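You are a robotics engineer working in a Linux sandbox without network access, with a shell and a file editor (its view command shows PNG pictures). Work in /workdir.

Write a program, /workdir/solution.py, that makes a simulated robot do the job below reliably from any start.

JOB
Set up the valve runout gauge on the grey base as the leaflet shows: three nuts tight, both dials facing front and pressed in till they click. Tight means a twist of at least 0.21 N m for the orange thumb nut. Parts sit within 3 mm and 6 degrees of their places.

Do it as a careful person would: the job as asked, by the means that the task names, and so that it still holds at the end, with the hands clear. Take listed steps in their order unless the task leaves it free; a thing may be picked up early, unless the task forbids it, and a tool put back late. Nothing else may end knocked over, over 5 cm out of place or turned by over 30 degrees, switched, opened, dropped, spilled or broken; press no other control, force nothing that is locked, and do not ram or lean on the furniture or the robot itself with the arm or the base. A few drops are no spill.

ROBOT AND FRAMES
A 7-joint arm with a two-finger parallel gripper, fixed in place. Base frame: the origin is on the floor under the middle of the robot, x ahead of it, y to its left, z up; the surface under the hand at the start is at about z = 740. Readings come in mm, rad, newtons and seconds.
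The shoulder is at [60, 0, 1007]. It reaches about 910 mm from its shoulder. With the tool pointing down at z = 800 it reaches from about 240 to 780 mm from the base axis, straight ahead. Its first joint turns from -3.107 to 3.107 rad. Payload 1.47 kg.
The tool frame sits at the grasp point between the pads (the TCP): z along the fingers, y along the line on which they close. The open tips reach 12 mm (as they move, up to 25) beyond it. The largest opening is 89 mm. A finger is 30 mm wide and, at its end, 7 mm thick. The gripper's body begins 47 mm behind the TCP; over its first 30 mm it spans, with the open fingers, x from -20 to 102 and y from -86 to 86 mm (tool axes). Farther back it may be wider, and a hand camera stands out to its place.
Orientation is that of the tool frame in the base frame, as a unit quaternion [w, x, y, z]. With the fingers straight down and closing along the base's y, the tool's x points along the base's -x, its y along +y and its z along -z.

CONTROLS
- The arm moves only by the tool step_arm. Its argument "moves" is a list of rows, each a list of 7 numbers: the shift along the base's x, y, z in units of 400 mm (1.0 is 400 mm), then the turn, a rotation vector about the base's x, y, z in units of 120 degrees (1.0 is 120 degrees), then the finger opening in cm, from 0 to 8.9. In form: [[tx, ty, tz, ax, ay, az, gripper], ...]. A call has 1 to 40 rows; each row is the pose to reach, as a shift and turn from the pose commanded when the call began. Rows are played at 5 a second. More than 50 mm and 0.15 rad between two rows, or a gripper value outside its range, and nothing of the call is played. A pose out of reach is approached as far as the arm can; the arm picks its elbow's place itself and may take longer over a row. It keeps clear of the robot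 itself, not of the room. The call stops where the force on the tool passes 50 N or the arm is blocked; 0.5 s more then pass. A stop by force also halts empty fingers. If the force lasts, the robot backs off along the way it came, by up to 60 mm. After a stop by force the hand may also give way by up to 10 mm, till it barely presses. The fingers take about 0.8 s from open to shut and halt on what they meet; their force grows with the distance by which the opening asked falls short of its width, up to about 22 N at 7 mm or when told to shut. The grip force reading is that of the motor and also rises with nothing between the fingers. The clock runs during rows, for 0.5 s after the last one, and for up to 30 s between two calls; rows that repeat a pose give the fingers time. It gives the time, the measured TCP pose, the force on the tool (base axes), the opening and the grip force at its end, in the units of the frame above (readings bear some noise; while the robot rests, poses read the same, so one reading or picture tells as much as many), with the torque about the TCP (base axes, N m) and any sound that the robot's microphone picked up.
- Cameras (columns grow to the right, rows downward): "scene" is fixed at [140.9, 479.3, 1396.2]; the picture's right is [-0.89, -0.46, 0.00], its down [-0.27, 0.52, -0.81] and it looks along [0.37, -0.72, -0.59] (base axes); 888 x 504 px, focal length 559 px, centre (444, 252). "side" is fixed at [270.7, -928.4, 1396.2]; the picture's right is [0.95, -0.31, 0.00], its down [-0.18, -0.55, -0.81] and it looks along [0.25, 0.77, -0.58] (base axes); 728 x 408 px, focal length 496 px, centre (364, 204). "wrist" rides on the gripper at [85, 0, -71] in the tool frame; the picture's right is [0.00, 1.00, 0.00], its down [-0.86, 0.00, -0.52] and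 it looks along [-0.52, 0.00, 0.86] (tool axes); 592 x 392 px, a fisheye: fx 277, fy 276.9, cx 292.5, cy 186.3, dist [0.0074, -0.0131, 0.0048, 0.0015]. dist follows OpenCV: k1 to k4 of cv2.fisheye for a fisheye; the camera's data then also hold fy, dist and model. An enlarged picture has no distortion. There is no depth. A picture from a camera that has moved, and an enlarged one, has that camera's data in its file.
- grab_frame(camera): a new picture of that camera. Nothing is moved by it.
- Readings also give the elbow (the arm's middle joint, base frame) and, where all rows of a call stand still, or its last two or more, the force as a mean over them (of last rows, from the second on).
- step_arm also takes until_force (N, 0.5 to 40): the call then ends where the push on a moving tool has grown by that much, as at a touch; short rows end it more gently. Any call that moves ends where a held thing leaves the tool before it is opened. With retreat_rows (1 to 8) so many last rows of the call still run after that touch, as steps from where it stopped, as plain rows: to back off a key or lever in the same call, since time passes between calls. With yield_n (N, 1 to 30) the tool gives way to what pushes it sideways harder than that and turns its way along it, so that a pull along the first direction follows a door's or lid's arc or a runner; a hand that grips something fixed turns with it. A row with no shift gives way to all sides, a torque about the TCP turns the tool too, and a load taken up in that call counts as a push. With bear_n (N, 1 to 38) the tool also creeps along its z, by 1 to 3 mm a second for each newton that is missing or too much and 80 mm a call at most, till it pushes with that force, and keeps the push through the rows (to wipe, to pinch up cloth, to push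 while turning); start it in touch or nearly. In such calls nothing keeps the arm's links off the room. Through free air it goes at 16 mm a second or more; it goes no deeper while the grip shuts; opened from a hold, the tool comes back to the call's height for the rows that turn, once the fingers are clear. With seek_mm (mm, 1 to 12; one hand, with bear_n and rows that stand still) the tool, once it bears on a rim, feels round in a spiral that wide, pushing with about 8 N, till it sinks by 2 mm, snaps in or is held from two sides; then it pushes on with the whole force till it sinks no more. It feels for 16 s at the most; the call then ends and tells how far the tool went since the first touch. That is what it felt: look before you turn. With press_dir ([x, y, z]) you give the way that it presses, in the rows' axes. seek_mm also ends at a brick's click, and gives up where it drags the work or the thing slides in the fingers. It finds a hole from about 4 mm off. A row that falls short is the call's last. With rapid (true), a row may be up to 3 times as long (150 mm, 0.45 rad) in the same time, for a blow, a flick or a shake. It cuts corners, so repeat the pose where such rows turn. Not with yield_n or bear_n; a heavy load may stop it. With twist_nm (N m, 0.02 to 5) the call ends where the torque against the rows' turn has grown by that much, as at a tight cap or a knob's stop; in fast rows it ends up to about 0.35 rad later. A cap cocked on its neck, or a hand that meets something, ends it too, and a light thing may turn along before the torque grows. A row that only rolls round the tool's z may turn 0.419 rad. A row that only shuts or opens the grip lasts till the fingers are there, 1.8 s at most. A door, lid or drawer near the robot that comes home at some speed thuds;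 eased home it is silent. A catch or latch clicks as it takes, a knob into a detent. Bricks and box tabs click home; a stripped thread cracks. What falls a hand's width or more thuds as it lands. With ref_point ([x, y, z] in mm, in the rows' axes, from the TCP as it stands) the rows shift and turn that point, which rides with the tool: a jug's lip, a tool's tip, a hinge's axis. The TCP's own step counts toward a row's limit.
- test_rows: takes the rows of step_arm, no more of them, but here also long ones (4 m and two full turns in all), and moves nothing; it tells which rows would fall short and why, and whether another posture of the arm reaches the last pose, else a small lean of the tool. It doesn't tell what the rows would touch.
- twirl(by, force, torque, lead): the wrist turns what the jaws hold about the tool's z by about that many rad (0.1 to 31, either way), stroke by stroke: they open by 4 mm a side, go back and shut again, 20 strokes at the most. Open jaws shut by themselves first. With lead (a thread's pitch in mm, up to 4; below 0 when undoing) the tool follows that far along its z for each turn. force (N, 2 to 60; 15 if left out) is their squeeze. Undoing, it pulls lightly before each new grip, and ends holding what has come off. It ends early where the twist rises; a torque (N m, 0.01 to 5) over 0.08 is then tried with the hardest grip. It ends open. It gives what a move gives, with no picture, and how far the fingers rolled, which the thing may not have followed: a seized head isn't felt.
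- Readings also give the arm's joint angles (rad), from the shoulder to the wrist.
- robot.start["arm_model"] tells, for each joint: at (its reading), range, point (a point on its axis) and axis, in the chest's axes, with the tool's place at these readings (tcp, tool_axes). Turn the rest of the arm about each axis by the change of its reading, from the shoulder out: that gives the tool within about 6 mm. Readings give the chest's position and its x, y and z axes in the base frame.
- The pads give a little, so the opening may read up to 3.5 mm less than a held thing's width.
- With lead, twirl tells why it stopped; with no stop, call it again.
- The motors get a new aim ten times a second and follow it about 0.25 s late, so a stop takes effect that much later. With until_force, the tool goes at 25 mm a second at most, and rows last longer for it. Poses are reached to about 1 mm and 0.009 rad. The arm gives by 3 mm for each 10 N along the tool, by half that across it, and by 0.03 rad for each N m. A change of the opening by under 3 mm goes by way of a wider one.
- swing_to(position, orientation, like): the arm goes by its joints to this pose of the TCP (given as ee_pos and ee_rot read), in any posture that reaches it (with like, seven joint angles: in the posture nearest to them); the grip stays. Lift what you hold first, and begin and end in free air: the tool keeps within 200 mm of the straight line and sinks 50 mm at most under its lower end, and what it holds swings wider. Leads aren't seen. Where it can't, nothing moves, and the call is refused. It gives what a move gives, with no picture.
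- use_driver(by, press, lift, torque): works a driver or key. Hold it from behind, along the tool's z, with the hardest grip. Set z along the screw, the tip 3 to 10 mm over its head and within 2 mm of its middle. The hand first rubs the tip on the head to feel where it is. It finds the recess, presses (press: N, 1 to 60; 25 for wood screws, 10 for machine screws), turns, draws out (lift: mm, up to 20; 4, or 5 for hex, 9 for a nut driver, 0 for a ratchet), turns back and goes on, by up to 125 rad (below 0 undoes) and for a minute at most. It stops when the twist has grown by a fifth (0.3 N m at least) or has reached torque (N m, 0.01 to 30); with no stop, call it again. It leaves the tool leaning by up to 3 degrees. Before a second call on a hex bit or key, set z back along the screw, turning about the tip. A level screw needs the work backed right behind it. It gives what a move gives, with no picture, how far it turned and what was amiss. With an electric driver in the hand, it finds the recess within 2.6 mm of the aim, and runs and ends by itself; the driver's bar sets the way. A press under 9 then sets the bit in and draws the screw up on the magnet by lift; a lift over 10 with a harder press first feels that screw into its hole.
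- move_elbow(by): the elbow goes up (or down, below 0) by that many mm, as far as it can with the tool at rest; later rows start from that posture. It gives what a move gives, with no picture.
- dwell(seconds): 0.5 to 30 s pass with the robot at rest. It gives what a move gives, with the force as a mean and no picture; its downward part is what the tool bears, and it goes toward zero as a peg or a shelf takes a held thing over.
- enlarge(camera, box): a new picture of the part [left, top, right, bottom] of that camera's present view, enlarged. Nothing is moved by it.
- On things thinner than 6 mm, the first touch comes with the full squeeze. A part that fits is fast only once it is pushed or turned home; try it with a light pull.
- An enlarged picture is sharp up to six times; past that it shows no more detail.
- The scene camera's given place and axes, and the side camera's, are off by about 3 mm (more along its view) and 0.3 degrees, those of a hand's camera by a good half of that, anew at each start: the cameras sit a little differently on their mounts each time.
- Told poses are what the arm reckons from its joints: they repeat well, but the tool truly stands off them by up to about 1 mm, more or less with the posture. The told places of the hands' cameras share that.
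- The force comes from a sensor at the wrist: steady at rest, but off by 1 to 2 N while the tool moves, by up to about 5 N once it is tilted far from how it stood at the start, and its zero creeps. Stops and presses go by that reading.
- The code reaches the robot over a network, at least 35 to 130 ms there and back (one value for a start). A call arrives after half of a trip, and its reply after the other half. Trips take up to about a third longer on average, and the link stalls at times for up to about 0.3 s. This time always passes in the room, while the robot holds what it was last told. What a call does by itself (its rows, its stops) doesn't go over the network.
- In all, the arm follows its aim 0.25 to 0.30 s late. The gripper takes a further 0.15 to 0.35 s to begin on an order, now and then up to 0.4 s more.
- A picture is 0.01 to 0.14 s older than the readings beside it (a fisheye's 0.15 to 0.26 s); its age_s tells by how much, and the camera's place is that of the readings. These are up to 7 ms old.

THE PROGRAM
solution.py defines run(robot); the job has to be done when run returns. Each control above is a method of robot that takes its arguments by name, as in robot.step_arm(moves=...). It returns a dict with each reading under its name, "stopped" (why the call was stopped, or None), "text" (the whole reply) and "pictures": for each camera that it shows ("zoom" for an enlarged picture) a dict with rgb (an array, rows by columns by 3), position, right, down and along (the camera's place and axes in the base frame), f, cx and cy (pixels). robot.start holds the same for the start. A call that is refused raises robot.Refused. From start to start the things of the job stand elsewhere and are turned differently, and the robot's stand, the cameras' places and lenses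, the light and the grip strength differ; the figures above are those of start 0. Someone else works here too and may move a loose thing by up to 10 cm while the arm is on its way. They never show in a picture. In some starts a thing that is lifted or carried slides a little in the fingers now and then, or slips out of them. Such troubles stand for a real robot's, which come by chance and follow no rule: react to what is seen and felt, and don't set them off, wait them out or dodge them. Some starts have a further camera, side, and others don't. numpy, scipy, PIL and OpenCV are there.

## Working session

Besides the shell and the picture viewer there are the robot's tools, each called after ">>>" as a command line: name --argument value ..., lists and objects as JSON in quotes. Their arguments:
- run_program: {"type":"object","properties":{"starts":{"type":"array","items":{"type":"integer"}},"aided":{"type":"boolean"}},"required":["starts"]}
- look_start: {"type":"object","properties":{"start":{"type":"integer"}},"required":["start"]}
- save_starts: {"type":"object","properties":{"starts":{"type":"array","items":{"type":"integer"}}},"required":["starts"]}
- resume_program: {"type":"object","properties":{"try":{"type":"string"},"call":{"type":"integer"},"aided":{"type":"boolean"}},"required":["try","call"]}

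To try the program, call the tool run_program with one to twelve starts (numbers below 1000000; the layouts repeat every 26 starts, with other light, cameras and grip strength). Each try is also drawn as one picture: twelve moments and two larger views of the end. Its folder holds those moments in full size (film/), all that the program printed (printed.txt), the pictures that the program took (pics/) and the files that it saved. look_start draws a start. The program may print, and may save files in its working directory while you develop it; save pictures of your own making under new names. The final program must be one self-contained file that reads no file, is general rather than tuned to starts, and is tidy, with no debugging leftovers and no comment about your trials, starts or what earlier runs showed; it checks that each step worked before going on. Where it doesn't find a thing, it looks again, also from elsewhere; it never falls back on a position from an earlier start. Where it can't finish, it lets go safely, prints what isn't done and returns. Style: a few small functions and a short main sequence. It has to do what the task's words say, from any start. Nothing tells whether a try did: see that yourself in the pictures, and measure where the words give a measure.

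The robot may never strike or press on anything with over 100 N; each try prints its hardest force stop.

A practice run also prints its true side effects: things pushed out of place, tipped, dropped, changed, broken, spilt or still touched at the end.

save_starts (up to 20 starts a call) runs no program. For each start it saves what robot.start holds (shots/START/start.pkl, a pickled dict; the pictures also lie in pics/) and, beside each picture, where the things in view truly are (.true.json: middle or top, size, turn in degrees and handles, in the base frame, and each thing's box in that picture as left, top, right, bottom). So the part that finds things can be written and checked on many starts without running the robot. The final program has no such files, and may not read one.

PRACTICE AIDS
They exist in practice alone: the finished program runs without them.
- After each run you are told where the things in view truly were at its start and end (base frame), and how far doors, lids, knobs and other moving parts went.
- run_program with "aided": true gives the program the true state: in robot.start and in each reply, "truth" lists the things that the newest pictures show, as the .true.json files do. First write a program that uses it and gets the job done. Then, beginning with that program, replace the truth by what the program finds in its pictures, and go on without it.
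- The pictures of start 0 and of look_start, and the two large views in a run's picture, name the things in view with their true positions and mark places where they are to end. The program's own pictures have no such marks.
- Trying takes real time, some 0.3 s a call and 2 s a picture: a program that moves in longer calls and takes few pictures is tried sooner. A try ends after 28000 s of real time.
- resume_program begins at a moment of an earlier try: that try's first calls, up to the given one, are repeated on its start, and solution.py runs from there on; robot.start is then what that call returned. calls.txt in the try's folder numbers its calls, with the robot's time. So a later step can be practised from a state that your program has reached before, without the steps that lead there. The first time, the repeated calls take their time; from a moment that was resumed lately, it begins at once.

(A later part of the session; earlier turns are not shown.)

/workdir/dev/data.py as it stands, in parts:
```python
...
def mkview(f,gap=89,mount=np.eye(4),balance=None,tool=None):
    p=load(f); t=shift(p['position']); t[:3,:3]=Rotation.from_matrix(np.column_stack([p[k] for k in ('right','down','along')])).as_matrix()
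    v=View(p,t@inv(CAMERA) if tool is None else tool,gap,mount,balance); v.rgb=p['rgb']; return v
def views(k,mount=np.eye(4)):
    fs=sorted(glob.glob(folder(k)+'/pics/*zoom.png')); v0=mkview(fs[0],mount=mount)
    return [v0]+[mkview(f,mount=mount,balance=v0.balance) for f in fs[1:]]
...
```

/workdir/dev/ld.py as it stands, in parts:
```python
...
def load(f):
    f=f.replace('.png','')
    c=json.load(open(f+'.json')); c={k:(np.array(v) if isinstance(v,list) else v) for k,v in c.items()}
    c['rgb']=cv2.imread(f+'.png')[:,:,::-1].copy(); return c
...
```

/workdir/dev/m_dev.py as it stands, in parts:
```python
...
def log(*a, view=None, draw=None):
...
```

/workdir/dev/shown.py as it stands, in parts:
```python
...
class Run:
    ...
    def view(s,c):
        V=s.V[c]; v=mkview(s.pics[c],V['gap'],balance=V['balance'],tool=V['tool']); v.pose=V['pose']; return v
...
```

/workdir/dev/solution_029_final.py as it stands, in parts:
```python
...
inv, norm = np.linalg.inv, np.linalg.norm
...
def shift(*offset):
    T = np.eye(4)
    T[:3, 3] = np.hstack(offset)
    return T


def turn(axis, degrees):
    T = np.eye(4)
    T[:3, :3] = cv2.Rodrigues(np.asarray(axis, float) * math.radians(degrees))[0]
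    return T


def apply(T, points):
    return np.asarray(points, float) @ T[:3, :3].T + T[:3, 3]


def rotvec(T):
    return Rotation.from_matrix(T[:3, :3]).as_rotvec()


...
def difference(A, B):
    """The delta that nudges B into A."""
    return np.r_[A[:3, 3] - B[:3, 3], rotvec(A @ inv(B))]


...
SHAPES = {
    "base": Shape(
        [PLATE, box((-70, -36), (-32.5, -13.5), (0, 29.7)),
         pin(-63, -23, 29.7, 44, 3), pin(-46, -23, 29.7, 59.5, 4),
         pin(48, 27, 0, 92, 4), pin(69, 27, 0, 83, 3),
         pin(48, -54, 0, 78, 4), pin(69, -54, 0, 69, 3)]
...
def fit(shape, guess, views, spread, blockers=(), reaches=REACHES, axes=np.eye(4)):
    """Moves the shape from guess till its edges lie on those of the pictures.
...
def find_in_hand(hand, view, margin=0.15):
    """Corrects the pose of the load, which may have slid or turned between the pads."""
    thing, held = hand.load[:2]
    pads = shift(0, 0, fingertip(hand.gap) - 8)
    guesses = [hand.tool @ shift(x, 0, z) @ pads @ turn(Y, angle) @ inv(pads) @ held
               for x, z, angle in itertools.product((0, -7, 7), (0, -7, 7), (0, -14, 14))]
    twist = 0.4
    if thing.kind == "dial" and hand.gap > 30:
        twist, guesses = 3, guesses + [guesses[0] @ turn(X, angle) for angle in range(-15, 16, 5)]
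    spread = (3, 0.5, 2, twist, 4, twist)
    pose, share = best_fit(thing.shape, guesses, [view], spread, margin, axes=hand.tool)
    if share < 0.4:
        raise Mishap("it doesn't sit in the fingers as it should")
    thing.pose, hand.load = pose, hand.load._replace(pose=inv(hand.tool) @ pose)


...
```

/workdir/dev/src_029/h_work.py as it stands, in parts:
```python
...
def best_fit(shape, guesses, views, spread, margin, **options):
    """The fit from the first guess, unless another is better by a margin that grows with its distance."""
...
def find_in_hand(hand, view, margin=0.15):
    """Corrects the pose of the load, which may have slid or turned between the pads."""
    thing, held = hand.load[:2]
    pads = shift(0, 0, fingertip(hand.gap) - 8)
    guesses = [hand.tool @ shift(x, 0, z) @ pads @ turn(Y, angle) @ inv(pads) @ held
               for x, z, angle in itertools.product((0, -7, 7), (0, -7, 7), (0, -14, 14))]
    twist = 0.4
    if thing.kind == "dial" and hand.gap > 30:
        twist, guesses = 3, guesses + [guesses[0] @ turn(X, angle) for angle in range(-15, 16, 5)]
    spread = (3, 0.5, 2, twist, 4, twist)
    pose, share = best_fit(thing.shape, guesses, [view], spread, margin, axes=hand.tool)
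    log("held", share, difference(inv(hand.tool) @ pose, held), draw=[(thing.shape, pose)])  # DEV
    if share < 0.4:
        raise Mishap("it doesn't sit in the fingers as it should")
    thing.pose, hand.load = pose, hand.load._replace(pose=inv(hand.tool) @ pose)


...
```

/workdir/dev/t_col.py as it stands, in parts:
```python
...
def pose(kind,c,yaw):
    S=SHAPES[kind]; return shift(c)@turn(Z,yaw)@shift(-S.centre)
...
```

View /tmp/p1.png

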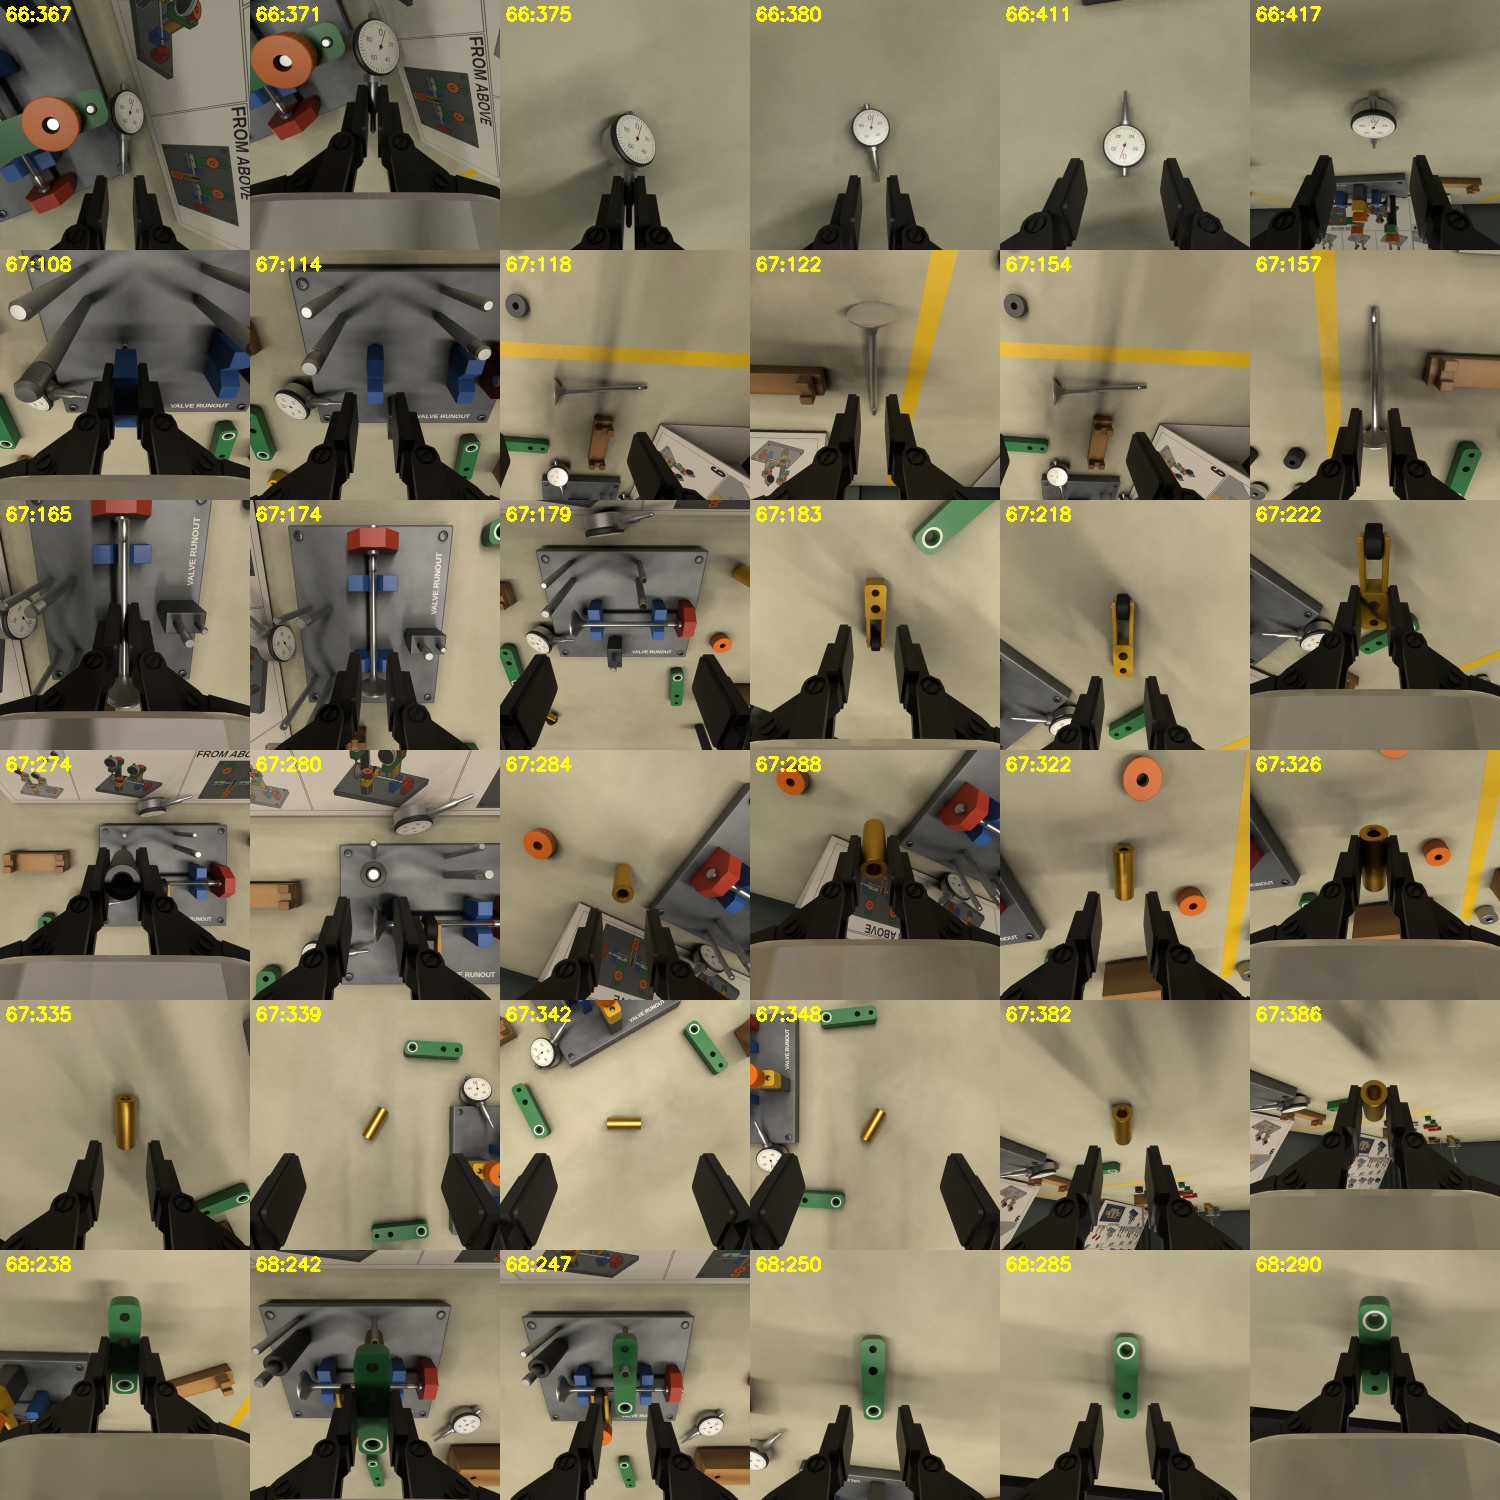

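View /tmp/p2.png

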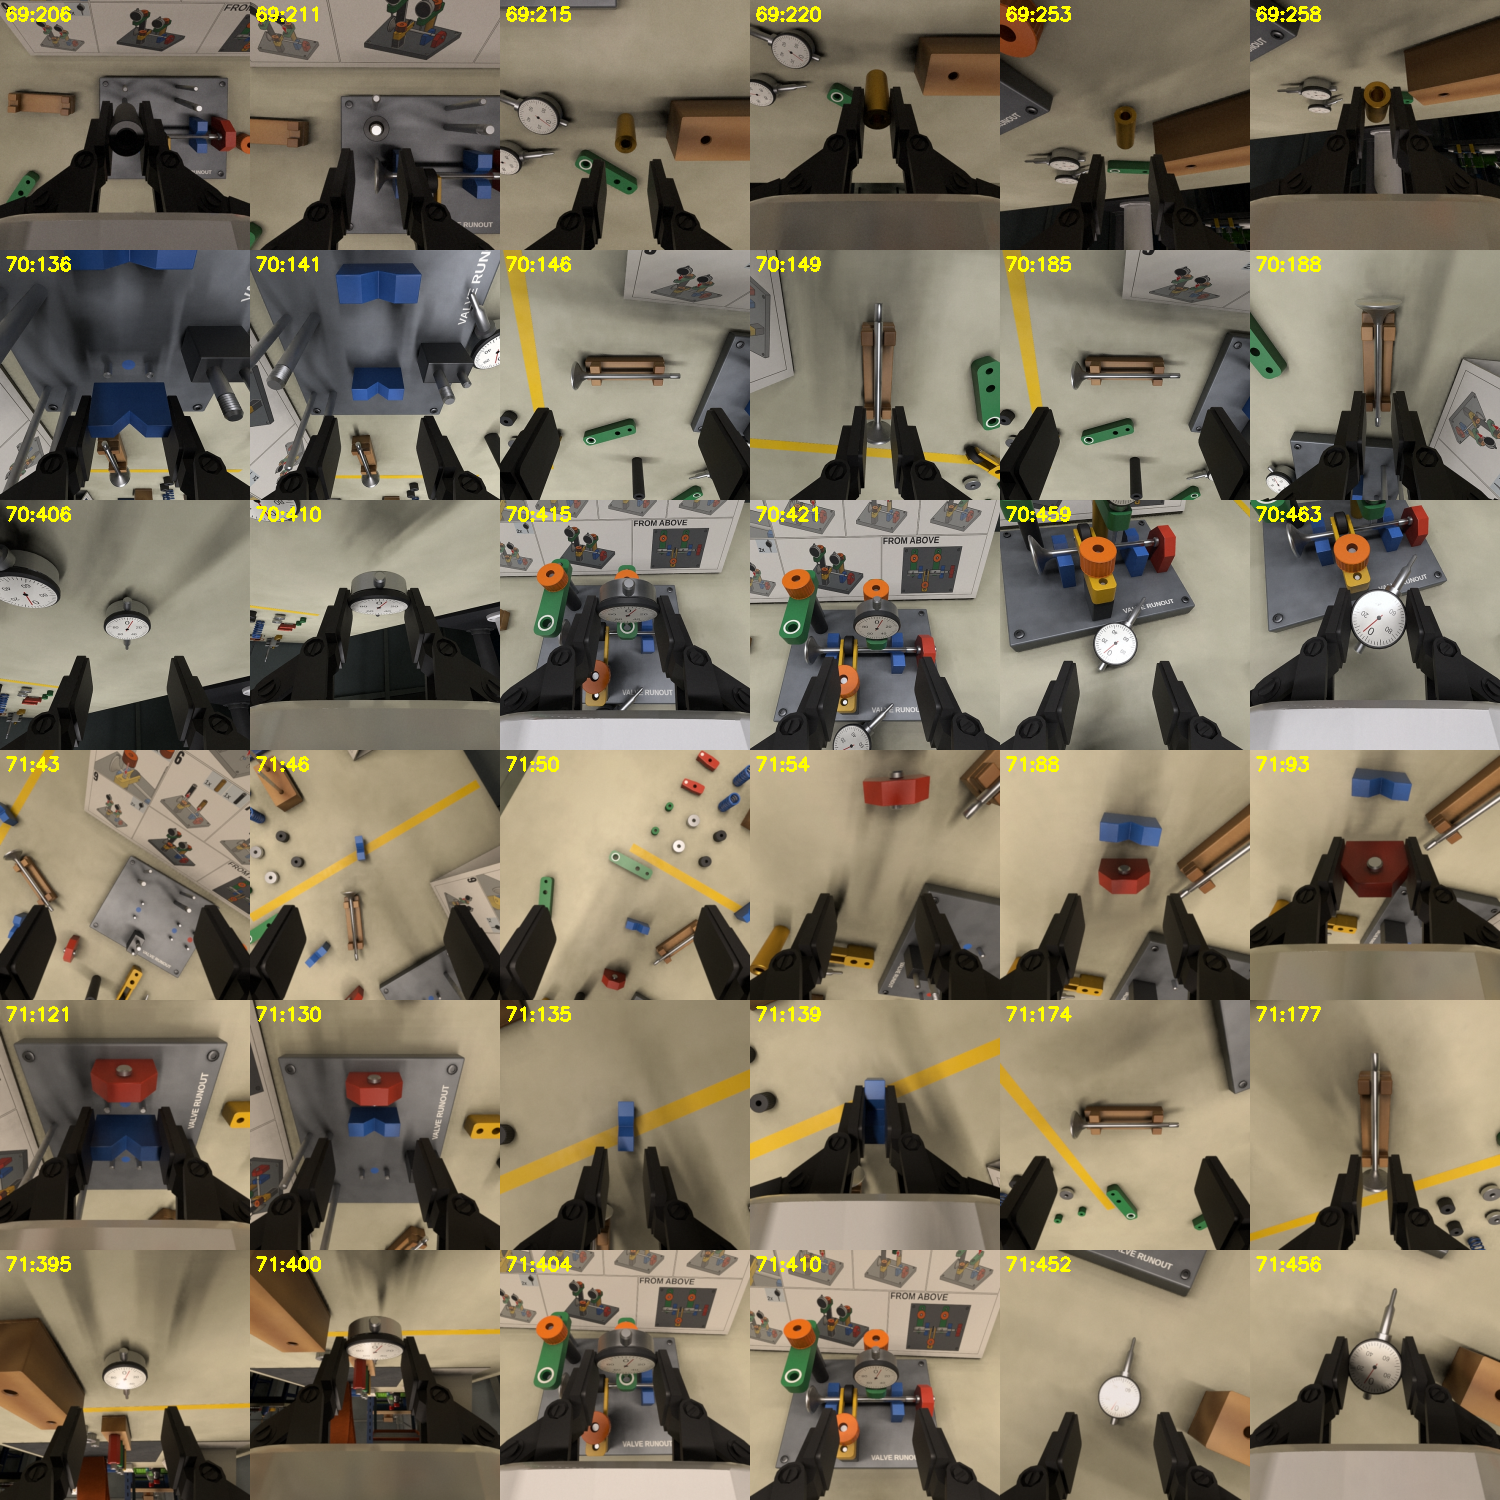

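View /tmp/p3.png

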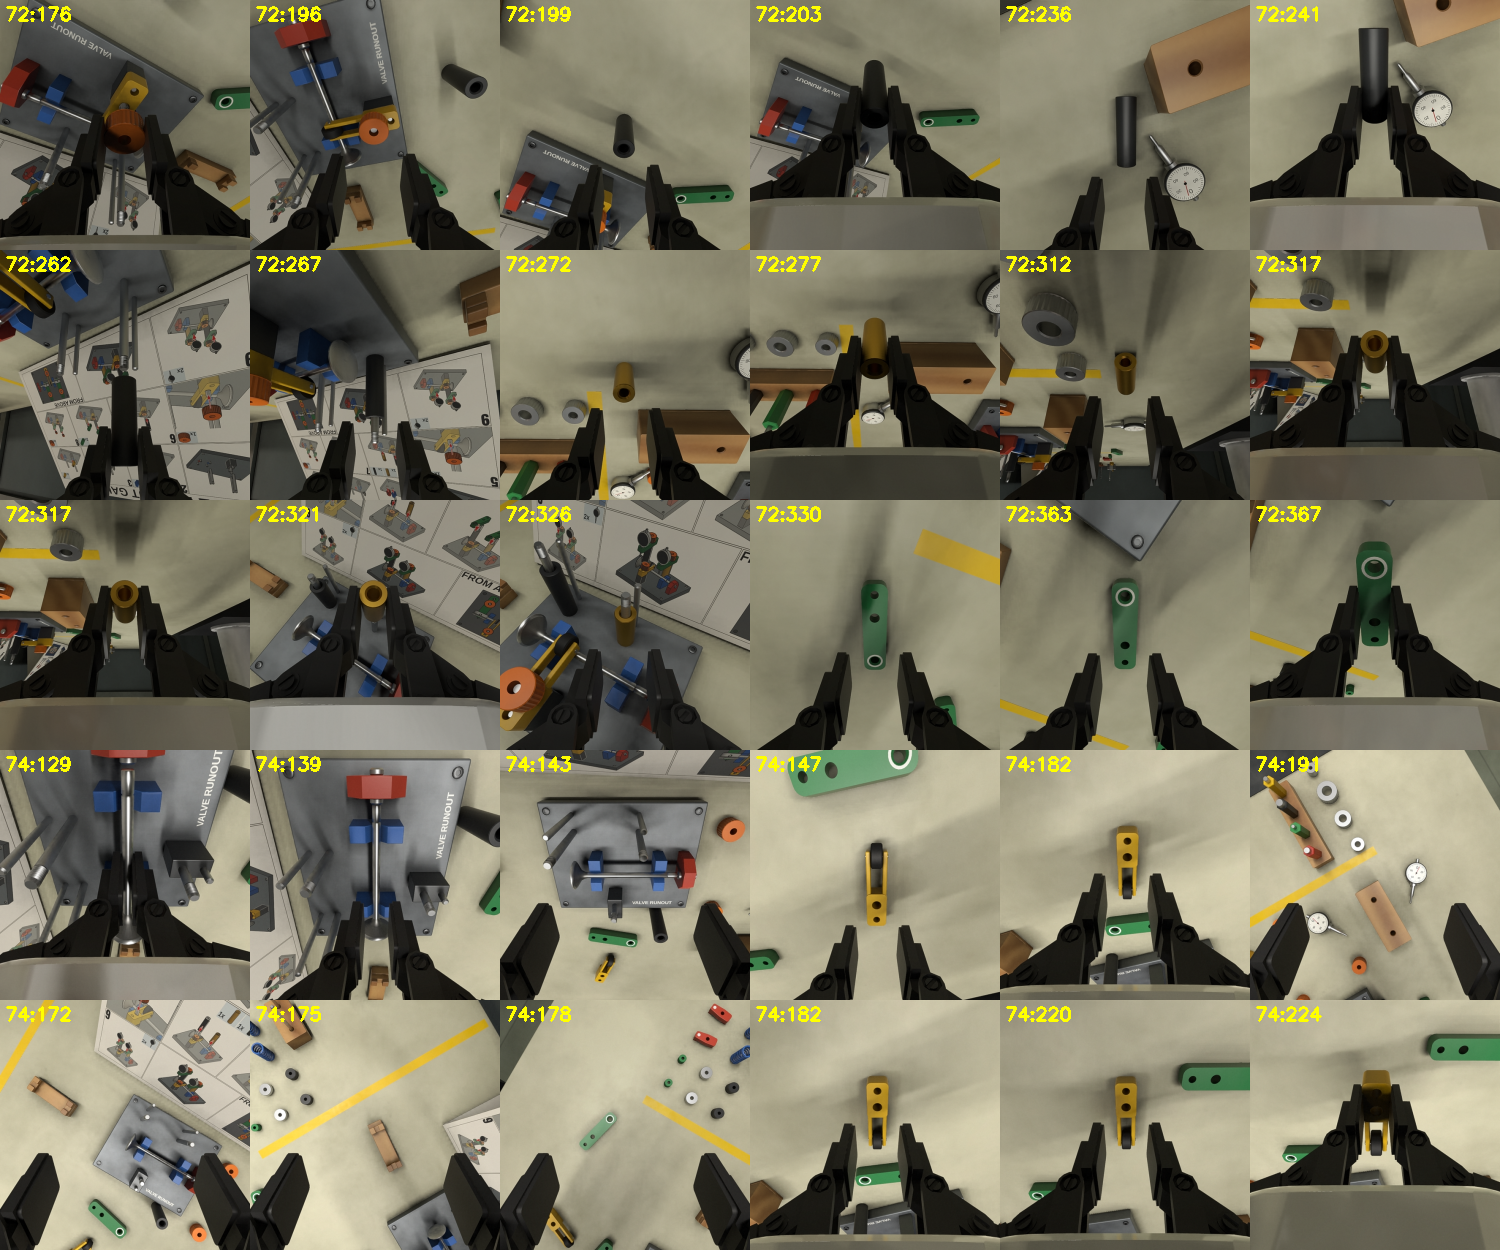

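```bash
cd /workdir/dev && cat > t_top.py <<'E'
from data import *
d='/workdir/runs/029_start67/pics/'
v0=mkview(sorted(glob.glob(d+'*zoom.png'))[0])
seat=shift(678,124,756)@shift(0,-54,91)
def go(name,vs):
    for spread in [(1.5,1.5,3,3,3,4),(2,2,3,3,3,8)]:
        T,share=best_fit(SHAPES['dial'],[shift(0,0,h)@seat for h in (0,4,8,12)],vs,spread,0.1)
        m=difference(T,seat); print(name,spread,round(share,2),m[:3].round(1),np.degrees(m[3:]).round(1))
V={n:mkview(d+f'{n}_zoom.png',g,balance=v0.balance) for n,g in ((508,52),(512,89),(517,89),(520,89),(576,52))}
for n in V: go(n,[V[n]])
go('508+517',[V[508],V[517]]); go('508+520',[V[508],V[520]])
E
python3 t_top.py; sed -n 14,48p ../src/h_work.py; sed -n 214,232p ../src/h_work.py
```

```text
508 (1.5, 1.5, 3, 3, 3, 4) 0.83 [ 0.5 -0.7 -1.1] [ 0.1  0.6 -2.7]
508 (2, 2, 3, 3, 3, 8) 0.83 [ 0.7 -0.7 -1.1] [ 0.2  0.8 -4.5]
512 (1.5, 1.5, 3, 3, 3, 4) 0.84 [ 0.1  1.4 -1.1] [ 0.8 -1.2 -0. ]
512 (2, 2, 3, 3, 3, 8) 0.96 [-0.2  2.1 -0.7] [ 0.1 -1.9 -4.2]
517 (1.5, 1.5, 3, 3, 3, 4) 0.85 [ 0.5  1.4 -2.1] [-0.2 -0.9 -2.7]
517 (2, 2, 3, 3, 3, 8) 0.84 [ 0.7  1.6 -1.6] [-0.2 -0.9 -4.8]
520 (1.5, 1.5, 3, 3, 3, 4) 0.74 [ 1.   1.  -2.1] [-0.6  0.1 -2.1]
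520 (2, 2, 3, 3, 3, 8) 0.76 [ 1.4  1.1 -1.3] [-0.6  0.2 -4.4]
576 (1.5, 1.5, 3, 3, 3, 4) 0.84 [ 1.   1.5 -1. ] [-2.4 -0.6 -4.1]
576 (2, 2, 3, 3, 3, 8) 0.85 [ 0.9  1.5 -0.9] [-2.5 -0.8 -4.9]
508+517 (1.5, 1.5, 3, 3, 3, 4) 0.76 [ 0.9  0.9 -1.4] [-1.6 -0.9  0.1]
508+517 (2, 2, 3, 3, 3, 8) 0.78 [ 1.3  0.9 -1.2] [-1.6 -1.7  1. ]
508+520 (1.5, 1.5, 3, 3, 3, 4) 0.79 [ 0.9 -0.7 -1.1] [ 0.2  0.6 -3. ]
508+520 (2, 2, 3, 3, 3, 8) 0.79 [ 0.9 -0.7 -1.1] [ 0.2  0.2 -4.4]
    fits = [fit(shape, guess, views, spread, **options) for guess in guesses[1:] if share < 0.93]

    def worth(pair):
        away = norm(apply(pair[0], shape.vertices) - apply(first, shape.vertices), axis=1).mean()
        return pair[1] - margin * min(away / 6 + 0.1, 1) - 0.002 * away

    return max([(first, share)] + fits, key=worth)


def side_views(hand, scene, thing):
    """A further view of the valve, which the gripping hand sees along its stem, or of a doubtful thing."""
    if thing.kind == "valve":
        across = math.degrees(math.atan2(thing.pose[1, 0], thing.pose[0, 0]))
        tools = np.array([viewpoint(thing.centre, 230, across + side, 0) for side in (0, 180)])
        tool = within_reach(tools[np.argmin(wrists(tools)[1] + 50 * abs(wrists(tools)[3]))])
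    elif scene.doubts(thing):
        tool = best_viewpoint(thing.centre, 270, (400, thing.centre[1]))
    else:
        return []
    hand.travel(tool, scene.points(), 89)
    return [hand.look(thing.centre)]


def confirm(scene, thing, views):
    """Corrects the pose of a loose thing by close views of it."""
    others = scene.others(thing)
    guesses = [shift(x, y, 0) @ thing.pose for x, y in itertools.product((0, -7, 7), repeat=2)]
    pose = best_fit(thing.shape, guesses, views, (4, 4, 0.7, 1, 1, 5), 0.04, blockers=solids(others))[0]
    sure, pose = judge(thing.kind, pose, views, others, (0.5,) * 6, (0.8,))
    if thing.kind == "dial":
        sure, pose = propped(thing.kind, sure, pose, views, others)
    log("confirm", thing.kind, sure, difference(pose, thing.pose), draw=[(thing.shape, pose)])  # DEV
    if sure < max(0.65, 0.8 - 0.05 * scene.doubts(thing)):
        scene.misses.append(thing)
        raise Mishap("it isn't where it was seen")

def inspect(hand, scene, thing, place, home):
    """Looks where the thing has come to rest, and notes it as seated if it is home in its seat."""
    target, views = thing.pose, [hand.look(thing.centre)]
    views += side_views(hand, scene, thing) if place.final else []
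    guesses = [shift(0, 0, height) @ target for height in (0, 4, 8, 12)]
    spread = (1.5, 1.5, 3, 3, 3, 4) if thing.kind != "valve" or place.final else FLAT
    others = solids(scene.others(thing))
    thing.pose, share = best_fit(thing.shape, guesses, views, spread, 0.1, blockers=others)
    miss = difference(thing.pose, target)
    log("inspect", share, miss, draw=[(thing.shape, thing.pose)])  # DEV
    if share < 0.7:
        raise Mishap("it isn't where it was put")
    level = -4.5 < miss[2] < 2.5 and math.degrees(norm(miss[3:])) < (4 if thing.kind == "dial" else 6)
    if home and place.final and level and norm(miss[:2]) < 2.2 and hand.sound != "pop":
        thing.pose, thing.seated = place.pose, True


def put(hand, scene, place):
```

```bash
cd /workdir/dev && cat > t_top2.py <<'E'
from shown import *
import collections
for f in sorted(glob.glob('/workdir/runs/0[12]*/views.pkl')):
    V=pickle.load(open(f,'rb'))
    n=sum(1 for c in V for t,k,T in V[c]['draw'] if k=='dial' and t=='inspect' and T[2,2]>0.99)
    tr=any(V[c].get('truth') for c in V)
    if n: print(f.split('/')[-2],n,tr,end=' | ')
    if n and tr and 0:
        pass
V=pickle.load(open(glob.glob('/workdir/runs/026_start13/views.pkl')[0],'rb'))
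c=max(V); t=V[c]['truth']; print(); print([x for x in (t['things'] if isinstance(t,dict) else t) if 'dial ind' in x['name']])
E
python3 t_top2.py; grep -h "inspect\|held\|plan dial\|=== state.*dial" ../runs/027_start4[1-6]/log.txt | awk '/state.*dial/{p=1} /state/&&!/dial/{p=0} p' | cut -c1-120 | head -70
```

```text
015_start0 2 False | 015_start12 2 False | 015_start7 1 False | 016_start1 2 True | 016_start3 2 True | 016_start4 2 True | 017_start5 2 True | 017_start6 3 True | 017_start8 2 True | 018_start7 6 True | 018_start9 2 True | 020_start26 3 True | 020_start28 2 True | 020_start29 2 True | 020_start30 2 True | 020_start31 2 True | 020_start33 2 True | 020_start35 2 True | 020_start36 2 True | 020_start38 3 True | 021_start2 2 True | 021_start33 2 True | 021_start37 2 True | 021_start53 2 True | 021_start54 2 True | 021_start56 2 True | 021_start58 2 True | 021_start59 2 True | 021_start60 2 True | 021_start61 2 True | 021_start63 2 True | 021_start64 3 True | 022_start78 4 True | 022_start79 3 True | 022_start80 3 True | 022_start81 2 True | 022_start82 3 True | 022_start83 1 True | 022_start84 2 True | 022_start85 2 True | 022_start87 2 True | 022_start88 1 True | 022_start89 2 True | 022_start90 3 True | 026_start13 2 True | 026_start14 2 True | 026_start15 3 True | 026_start22 2 True | 027_start39 2 False | 027_start40 2 False | 027_start41 2 False | 027_start42 2 False | 027_start43 2 False | 027_start45 2 False | 027_start46 2 False | 027_start47 2 False | 027_start48 2 False | 027_start49 2 False | 027_start50 2 False | 
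[{'name': 'dial indicator', 'centre': [729.0, -81.0, 831.0], 'size': [42.0, 18.0, 90.0], 'yaw': -90.0, 'tilt': 0, 'foot_top_z': [786.0, 876.0]}, {'name': 'dial indicator', 'centre': [728.0, 1.0, 845.0], 'size': [42.0, 18.0, 90.0], 'yaw': -89.0, 'tilt': 0, 'foot_top_z': [800.0, 890.0]}]
323 === state 13 dial real 1900 MB 256
323 plan dial 12.17 steps 1 tested 2 w 42 52.00 polar [-49.  -0.  98.] [  -7.  -60. -173.] grip [-23.   0.   1.]
323 plan dial 12.17 steps 1 tested 2 w 42 52.00 polar [-49.  -0.  98.] [  -7.  -60. -173.] grip [-23.   0.   1.]
330 held 0.90 [-0.21 0.08 -0.28 | -0.82 1.19 -1.73]
334 held 0.94 [-0.94 -0.04 -0.57 | -0.80 1.18 0.17]
340 inspect 0.98 [-0.17 0.00 0.24 | 0.26 1.57 1.58]
340 === state 14 dial real 1948 MB 382
340 plan dial 16.61 steps 1 tested 62 w 8 18.00 polar [  28.  -15. -127.] [  28.  -14. -129.] grip [ -3.  -3. -52.]
348 held 0.86 [-0.71 0.15 1.66 | 0.05 -0.77 -0.04]
352 held 0.94 [-0.87 -0.27 1.76 | 0.08 0.49 -0.02]
357 inspect 0.96 [0.39 0.48 -0.18 | 0.03 -0.40 0.25]
357 === state 15 dial real 1990 MB 382
357 plan dial 28.11 steps 2 tested 4 w 42 52.00 polar [   5.  -24. -178.] [ 10. -59. -10.] grip [-20.  -8.  -8.]
367 held 0.97 [-0.74 -0.65 0.08 | 0.09 -0.81 -0.82]
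371 held 0.89 [0.47 0.78 0.85 | -0.84 1.35 2.25]
377 inspect 0.96 [0.44 -0.42 0.75 | 0.13 -0.26 1.97]
377 === state 16 dial real 2037 MB 382
377 plan dial 10.72 steps 1 tested 2 w 42 52.00 polar [16. 25. 33.] [-15. -58.  14.] grip [-23.  -0.   1.]
386 held 0.91 [0.13 0.19 -0.78 | -0.40 -1.27 -0.36]
390 held 0.87 [1.30 0.25 0.08 | -0.26 1.15 0.15]
397 inspect 0.91 [-0.38 -0.01 0.18 | 0.10 -0.19 -0.19]
45 held 0.99 [-1.16 -0.62 0.53 | -0.13 0.38 -0.06]
49 held 0.98 [-0.05 0.30 -0.19 | 0.09 -0.03 -0.01]
55 inspect 0.99 [0.22 -0.18 -0.58 | 0.09 -0.11 0.01]
62 held 0.98 [-0.85 0.25 1.15 | 0.09 0.21 -0.03]
66 held 0.99 [0.09 -0.25 -0.09 | -0.03 -0.26 -0.03]
71 inspect 1.00 [-0.20 -0.04 -0.57 | 0.08 -0.19 -0.17]
79 held 0.99 [-0.28 -0.49 0.47 | -0.12 -0.05 -0.07]
83 held 0.99 [0.21 0.63 -0.06 | 0.11 0.33 0.15]
89 inspect 0.98 [-0.16 -0.19 -0.43 | 0.07 -0.07 0.15]
115 inspect 0.99 [0.04 0.49 0.18 | -0.08 0.13 -0.18]
122 held 0.93 [0.52 0.38 -0.07 | 0.06 0.42 -0.01]
126 held 0.93 [0.42 0.27 -0.45 | 0.05 0.35 -0.15]
131 inspect 0.99 [0.64 -0.18 1.16 | -0.13 -0.54 0.36]
138 held 0.99 [-0.67 -0.31 1.41 | -0.03 0.13 0.00]
142 held 0.97 [0.11 -0.37 0.08 | -0.04 0.76 0.00]
158 inspect 0.99 [-0.43 0.29 0.02 | -0.01 -0.21 -0.01]
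165 held 1.00 [-0.72 -0.41 0.95 | -0.25 0.49 -0.06]
169 held 0.95 [0.35 0.68 0.69 | 0.22 -0.04 0.06]
177 held 0.96 [-1.58 0.23 0.02 | 0.06 -1.28 0.02]
185 inspect 0.98 [-0.24 -0.10 -0.66 | -0.07 -0.44 -0.04]
193 held 0.98 [-0.74 -0.42 1.24 | -0.18 0.72 0.00]
197 held 0.98 [-0.55 0.85 0.10 | 0.17 -0.16 -0.00]
202 inspect 1.00 [-0.23 0.18 -1.11 | -0.15 -0.77 0.08]
210 held 0.98 [-0.20 -0.81 0.12 | -0.11 -0.36 -0.01]
214 held 0.99 [-0.27 1.23 0.29 | 0.16 -0.03 -0.16]
219 inspect 1.00 [-0.03 -0.25 -0.05 | 0.14 -3.83 0.08]
226 held 0.99 [-0.17 -0.97 0.16 | -0.12 -0.23 0.01]
230 held 0.99 [-0.06 1.29 0.18 | 0.17 0.00 -0.09]
235 inspect 0.99 [-0.05 -0.20 0.45 | 0.14 -3.78 -0.15]
242 held 0.96 [-0.91 -0.57 1.09 | -0.06 0.36 -0.00]
246 held 0.96 [-0.25 -0.19 0.05 | -0.00 -0.16 -0.00]
262 inspect 1.00 [-0.38 -0.07 -0.12 | -0.36 -0.23 0.01]
269 held 1.00 [-1.12 0.49 0.90 | 0.06 -0.11 0.02]
273 held 0.99 [-0.30 -0.82 -0.10 | -0.11 0.04 -0.03]
278 inspect 1.00 [0.07 0.04 0.07 | -0.02 -0.29 -0.00]
285 held 0.98 [-1.20 0.40 1.40 | 0.04 0.04 -0.00]
289 held 1.00 [-0.87 -0.03 0.05 | -0.02 -0.10 -0.00]
305 inspect 0.99 [0.03 -0.31 -0.15 | -0.75 -0.08 0.00]
305 === state 13 dial real 1507 MB 248
305 plan dial 11.43 steps 1 tested 2 w 42 52.00 polar [ -23.  -19. -130.] [  3. -60.  -3.] grip [-23.  -0.   1.]
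305 plan dial 11.65 steps 1 tested 2 w 42 52.00 polar [11. 28. 20.] [  3. -60.  -3.] grip [-23.  -0.   1.]
312 held 0.87 [0.63 -0.07 -1.26 | -0.04 0.34 0.54]
316 held 0.87 [1.51 0.22 -0.93 | 0.00 -0.40 -0.65]
322 inspect 0.93 [0.02 0.02 0.33 | -0.54 -0.39 0.23]
322 === state 14 dial real 1558 MB 248
322 plan dial 11.65 steps 1 tested 2 w 42 52.00 polar [11. 28. 20.] [ -5. -60.   5.] grip [-23.  -0.   1.]
331 held 0.91 [-0.28 0.15 -0.71 | -0.48 0.59 -0.84]
335 held 0.88 [0.43 0.25 -0.94 | 0.05 -0.53 0.56]
341 inspect 0.91 [-0.05 0.62 0.56 | 0.37 -0.54 0.13]
```

```bash
cd /workdir/dev && nproc && cat > t_top3.py <<'E'
from shown import *
from multiprocessing import Pool
cv2.setNumThreads(1)
def head(T): return math.degrees(math.atan2(T[1,0],T[0,0]))
def work(f):
    out=[]
    try: r=Run(f.split('/')[-2])
    except Exception as e: return out
    if r.f+'/views.pkl'!=f: 
        r.f=f[:-10]; r.V=pickle.load(open(f,'rb'))
        pics={int(p.split('/')[-1][:-9]):p for p in glob.glob(r.f+'/pics/*zoom.png')}
        r.pics=dict(zip(sorted(r.V),[pics[k] for k in sorted(pics)][-len(r.V):]))
    for c in sorted(r.V):
        tr=r.V[c].get('truth')
        if not tr or c not in r.pics: continue
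        tr=tr['things'] if isinstance(tr,dict) else tr
        for tag,k,T in r.V[c]['draw']:
            if k!='dial' or T[2,2]<0.99 or tag not in('inspect','held') or T[2,3]<835 or abs(head(T))>15: continue
            if tag=='held' and r.V[c]['gap']<30: continue
            ds=[x for x in tr if 'dial ind' in x['name'] and norm(np.array(x['centre'])-apply(T,SHAPES['dial'].centre))<8]
            if not ds: continue
            true=(ds[0]['yaw']+90+180)%360-180; v=r.view(c); res=[]
            for off in (0,5,-5):
              G=shift(T[:3,3])@turn(Z,true+off-head(T))@shift(-T[:3,3])@T
              for s in (1,2.5,5):
                if tag=='inspect': P=fit(SHAPES['dial'],G,[v],(1.5,1.5,3,3,3,4*s))[0]
                else: P=fit(SHAPES['dial'],G,[v],(3,.5,2,3*s,4,3*s),axes=v.tool)[0]
                res.append((head(P)-true)*(np.sign(off) or 1))
            faceon=abs((v.pose[:3,3]-T[:3,3])@T[:3,2])/norm(v.pose[:3,3]-T[:3,3])
            out.append((tag,r.f.split('/')[-1],c,r.V[c]['gap'],faceon,true,head(T)-true,res))
    return out
fs=sorted(glob.glob('/workdir/runs/02[0126]*/views.pkl'))
with Pool(6) as p: R=sum(p.map(work,fs),[])
pickle.dump(R,open('/tmp/R.pkl','wb'))
for tag in ('inspect','held'):
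  for lo,hi in ((0,.45),(.45,1)):
    A=np.array([x[7] for x in R if x[0]==tag and lo<=x[4]<hi]); L=np.array([x[5:7] for x in R if x[0]==tag and lo<=x[4]<hi])
    if not len(A): continue
    print(tag,lo,len(A),'true rms',L[:,0].std().round(2),'max',abs(L[:,0]).max(),'logged err rms',L[:,1].std().round(2),abs(L[:,1]).max().round(1))
    print('  mean',A.mean(0).round(1)); print('  rms ',np.sqrt((A**2).mean(0)).round(1)); print('  max ',abs(A).max(0).round(1))
E
time python3 t_top3.py
```

```text
2
inspect 0 22 true rms 0.93 max 2.0 logged err rms 0.79 2.0
  mean [0.1 0.2 0.2 3.2 1.6 0.8 3.3 1.5 0.8]
  rms  [0.6 1.2 1.4 3.2 1.9 1.5 3.4 2.1 2. ]
  max  [1.6 2.9 3.  4.1 3.1 3.1 5.6 5.5 5.5]
inspect 0.45 49 true rms 0.7 max 4.0 logged err rms 0.42 1.5
  mean [-0.  -0.   0.   1.5  0.3  0.   1.5  0.3  0.1]
  rms  [0.4 0.5 0.5 1.6 0.6 0.5 1.6 0.6 0.5]
  max  [1.6 1.9 2.  3.8 1.8 2.  2.8 2.2 2. ]
held 0 18 true rms 0.65 max 1.0 logged err rms 0.69 1.3
  mean [-0.1 -0.3 -0.5  3.5  1.7  0.3  3.5  1.7  1.1]
  rms  [0.4 1.  1.3 3.5 1.8 1.3 3.6 1.9 1.6]
  max  [0.7 1.8 2.9 4.3 3.4 2.5 4.2 3.2 3.5]
held 0.45 40 true rms 0.44 max 1.0 logged err rms 0.38 1.5
  mean [-0.  -0.1 -0.1  3.   0.6  0.1  3.1  0.9  0.4]
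  rms  [0.2 0.3 0.3 3.1 0.7 0.4 3.1 1.1 0.7]
  max  [0.6 0.8 0.8 5.1 2.1 0.9 4.5 3.1 2.5]
real	0m11.158s
user	0m20.559s
sys	0m0.609s
```

```bash
cd /workdir/dev && cat > t_top4.py <<'E'
from shown import *
from multiprocessing import Pool
cv2.setNumThreads(1)
def work(f):
    out=[]; r=Run(f.split('/')[-2])
    if r.f+'/views.pkl'!=f: return out
    for c in sorted(r.V):
        if c not in r.pics or r.V[c]['gap']<30: continue
        for tag,k,T in r.V[c]['draw']:
            if k!='dial' or tag!='held': continue
            v=r.view(c); res=[]
            for tw in (3,8,12):
                G=T
                for _ in range(2): G,sh=fit(SHAPES['dial'],G,[v],(3,.5,2,tw,4,tw),axes=v.tool)
                res.append((G,sh))
            m=[np.r_[norm(apply(G,(0,0,-50))-apply(res[0][0],(0,0,-50))),np.degrees(rotvec(inv(res[0][0])@G)),sh-res[0][1]] for G,sh in res[1:]]
            out.append((r.f.split('/')[-1],c,np.hstack(m)))
    return out
fs=sorted(glob.glob('/workdir/runs/02[01267]*/views.pkl'))
with Pool(2) as p: R=sum(p.map(work,fs),[])
A=np.array([x[2] for x in R]); np.set_printoptions(precision=2,suppress=True,linewidth=200)
print(len(A)); print('rms',np.sqrt((A**2).mean(0))); print('p95',np.percentile(abs(A),95,axis=0)); print('max',abs(A).max(0)); print('mean',A.mean(0))
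for x in sorted(R,key=lambda x:-abs(x[2][3]))[:6]: print(x)
E
time python3 t_top4.py
```

```text
230
rms [0.4  0.31 0.27 0.64 0.01 0.44 0.36 0.32 0.69 0.01]
p95 [0.66 0.44 0.37 1.35 0.02 0.61 0.36 0.38 1.47 0.02]
max [3.17 3.21 2.25 4.97 0.04 3.95 3.65 2.76 4.71 0.04]
mean [ 0.16  0.03  0.03 -0.05  0.    0.16  0.03  0.04  0.02  0.  ]
('020_start26', 378, array([ 0.13,  0.16, -0.23, -4.97, -0.  ,  0.06,  0.07,  0.04, -1.37, -0.01]))
('026_start15', 857, array([ 0.19,  0.03, -0.17, -2.95,  0.01,  0.31,  0.04, -0.27, -3.24,  0.01]))
('027_start49', 406, array([ 0.54,  0.07,  0.18, -2.62,  0.02,  0.69,  0.06,  0.19, -3.13,  0.03]))
('021_start64', 289, array([ 0.8 , -0.14, -1.14,  2.53, -0.02,  0.89, -0.15, -1.3 ,  3.54, -0.02]))
('020_start38', 244, array([ 0.25, -0.12, -0.47,  2.26,  0.  ,  0.32, -0.02, -0.51,  2.56,  0.03]))
('022_start78', 734, array([ 0.54,  0.14,  1.48,  1.99, -0.01,  0.21,  0.15,  1.7 ,  1.96, -0.  ]))
real	0m11.998s
user	0m22.370s
sys	0m0.431s
```

```bash
cd /workdir/dev && cat > t_top5.py <<'E'
from shown import *
from multiprocessing import Pool
cv2.setNumThreads(1)
def head(T): return math.degrees(math.atan2(T[1,0],T[0,0]))
S=SHAPES['dial']
def work(f):
    out=[]; r=Run(f.split('/')[-2])
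    if r.f+'/views.pkl'!=f: return out
    for c in sorted(r.V):
        tr=r.V[c].get('truth')
        if not tr or c not in r.pics: continue
        tr=tr['things'] if isinstance(tr,dict) else tr
        for tag,k,T in r.V[c]['draw']:
            if k!='dial' or T[2,2]<0.99 or tag not in('inspect','held') or T[2,3]<835 or abs(head(T))>15: continue
            if tag=='held' and r.V[c]['gap']<30: continue
            ds=[x for x in tr if 'dial ind' in x['name'] and norm(np.array(x['centre'])-apply(T,S.centre))<8]
            if not ds: continue
            true=(ds[0]['yaw']+90+180)%360-180; v=r.view(c); res=[]; tips=[]
            for off in (0,5,-5):
              G=T@shift(-7,0,0)@turn(Z,true+off-head(T))@shift(7,0,0) if tag=='held' else T@turn(Z,true+off-head(T))
              one=(lambda s: fit(S,G,[v],(1.5,1.5,3,3,3,s))[0]) if tag=='inspect' else (lambda s: fit(S,G,[v],(3,.5,2,s,4,s),axes=v.tool)[0])
              P0=one(4 if tag=='inspect' else 3)
              Ps=[P0,one(8),one(12)]+[fit(S,P0,[v],(a,a,a,.5,.5,b),axes=P0)[0] for a,b in((.5,10),(1,12))]
              res+=[(head(P)-true)*(np.sign(off) or 1) for P in Ps]; tips+=[norm(apply(P,(0,0,-50))-apply(T,(0,0,-50))) for P in Ps]
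            out.append((tag,r.f.split('/')[-1],c,res,tips))
    return out
fs=sorted(glob.glob('/workdir/runs/02[0126]*/views.pkl'))
with Pool(2) as p: R=sum(p.map(work,fs),[])
np.set_printoptions(precision=1,suppress=True,linewidth=200)
for tag in ('inspect','held'):
  for i,n in((3,'head'),(4,'tip')):
    A=np.array([x[i] for x in R if x[0]==tag]); print(tag,n,len(A)); print('  rms ',np.sqrt((A**2).mean(0)).reshape(3,5).tolist().__repr__()[:0],np.sqrt((A**2).mean(0))); print('  max  ',abs(A).max(0))
E
time python3 t_top5.py
```

```text
inspect head 71
  rms   [0.5 0.8 0.8 0.8 1.  2.2 1.3 1.1 1.1 1.1 2.3 1.4 1.3 1.1 1.1]
  max   [2.2 2.9 3.  3.  4.6 4.1 3.3 3.  3.6 3.6 5.5 5.5 5.5 5.5 5.5]
inspect tip 71
  rms   [0.9 0.9 0.9 0.9 1.  0.9 0.9 0.9 1.  1.  1.  0.9 0.9 1.  1. ]
  max   [2.8 2.7 2.8 2.8 2.8 2.9 2.8 2.9 3.  3.  3.1 2.6 2.8 3.1 3.1]
held head 58
  rms   [0.3 0.5 0.6 0.6 0.7 3.4 1.7 1.4 1.3 1.1 3.6 1.8 1.5 1.7 1.4]
  max   [0.6 1.4 1.5 1.8 1.9 5.2 3.9 3.8 3.1 2.9 4.9 3.9 3.7 3.8 3.8]
held tip 58
  rms   [0.6 0.6 0.7 0.6 0.7 0.9 1.2 1.2 0.9 0.9 0.9 1.3 1.3 0.8 0.8]
  max   [1.3 1.9 2.3 1.4 1.7 2.6 3.  3.3 2.5 2.5 2.3 3.4 3.5 2.4 2.5]
real	0m14.259s
user	0m26.729s
sys	0m0.311s
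```

```bash
cd /workdir && python3 - <<'E'
import sys; sys.path.insert(0,'dev')
p='src/h_work.py'; s=open(p).read()
def sub(a,b):
    global s
    assert s.count(a)==1,a
    s=s.replace(a,b)
sub('''def side_views(hand, scene, thing):''','''def fit_about_stem(pose, views, blockers=()):
    """A dial's pose after a freer fit of its turn about its stem, which shows only faintly."""
    return fit(SHAPES["dial"], pose, views, (0.5, 0.5, 0.5, 0.5, 0.5, 10), blockers, axes=pose)[0]


def side_views(hand, scene, thing):''')
sub('''    twist = 0.4
    if thing.kind == "dial" and hand.gap > 30:
''','''    twist, by_the_bezel = 0.4, thing.kind == "dial" and hand.gap > 30
    if by_the_bezel:
''')
sub('''    log("held", share''','''    if by_the_bezel:
        pose = fit_about_stem(pose, [view])
    log("held", share''')
sub('''    miss = difference(thing.pose, target)
''','''    if thing.kind == "dial" and place.final:
        thing.pose = fit_about_stem(thing.pose, views, others)
    miss = difference(thing.pose, target)
''')
sub('''(4 if thing.kind == "dial" else 6)''','''(4.5 if thing.kind == "dial" else 6)''')
open(p,'w').write(s)
E
cat > dev/x_skewdial.py <<'E'


# ---- dev: one column only; the dial first goes in 7 degrees askew
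SEATS = [SEATS[i] for i in (7, 8, 10, 12)]
_slide, _once = slide_in, []
def slide_in(hand, target, lift):
    if hand.load.thing.kind == "dial" and lift and target[2, 3] > 840 and not _once:
        _once.append(1); log("INJECT")
        target = target @ turn(Z, 7 if target[1, 3] > -90 else -7)
    return _slide(hand, target, lift)
E
sed -n '/^def find_in_hand/,/^def take/p' src/h_work.py; python3 dev/build.py dev extra=dev/x_skewdial.py
```

```text
def find_in_hand(hand, view, margin=0.15):
    """Corrects the pose of the load, which may have slid or turned between the pads."""
    thing, held = hand.load[:2]
    pads = shift(0, 0, fingertip(hand.gap) - 8)
    guesses = [hand.tool @ shift(x, 0, z) @ pads @ turn(Y, angle) @ inv(pads) @ held
               for x, z, angle in itertools.product((0, -7, 7), (0, -7, 7), (0, -14, 14))]
    twist, by_the_bezel = 0.4, thing.kind == "dial" and hand.gap > 30
    if by_the_bezel:
        twist, guesses = 3, guesses + [guesses[0] @ turn(X, angle) for angle in range(-15, 16, 5)]
    spread = (3, 0.5, 2, twist, 4, twist)
    pose, share = best_fit(thing.shape, guesses, [view], spread, margin, axes=hand.tool)
    if by_the_bezel:
        pose = fit_about_stem(pose, [view])
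    log("held", share, difference(inv(hand.tool) @ pose, held), draw=[(thing.shape, pose)])  # DEV
    if share < 0.4:
        raise Mishap("it doesn't sit in the fingers as it should")
    thing.pose, hand.load = pose, hand.load._replace(pose=inv(hand.tool) @ pose)


def take(hand, scene, step):
```

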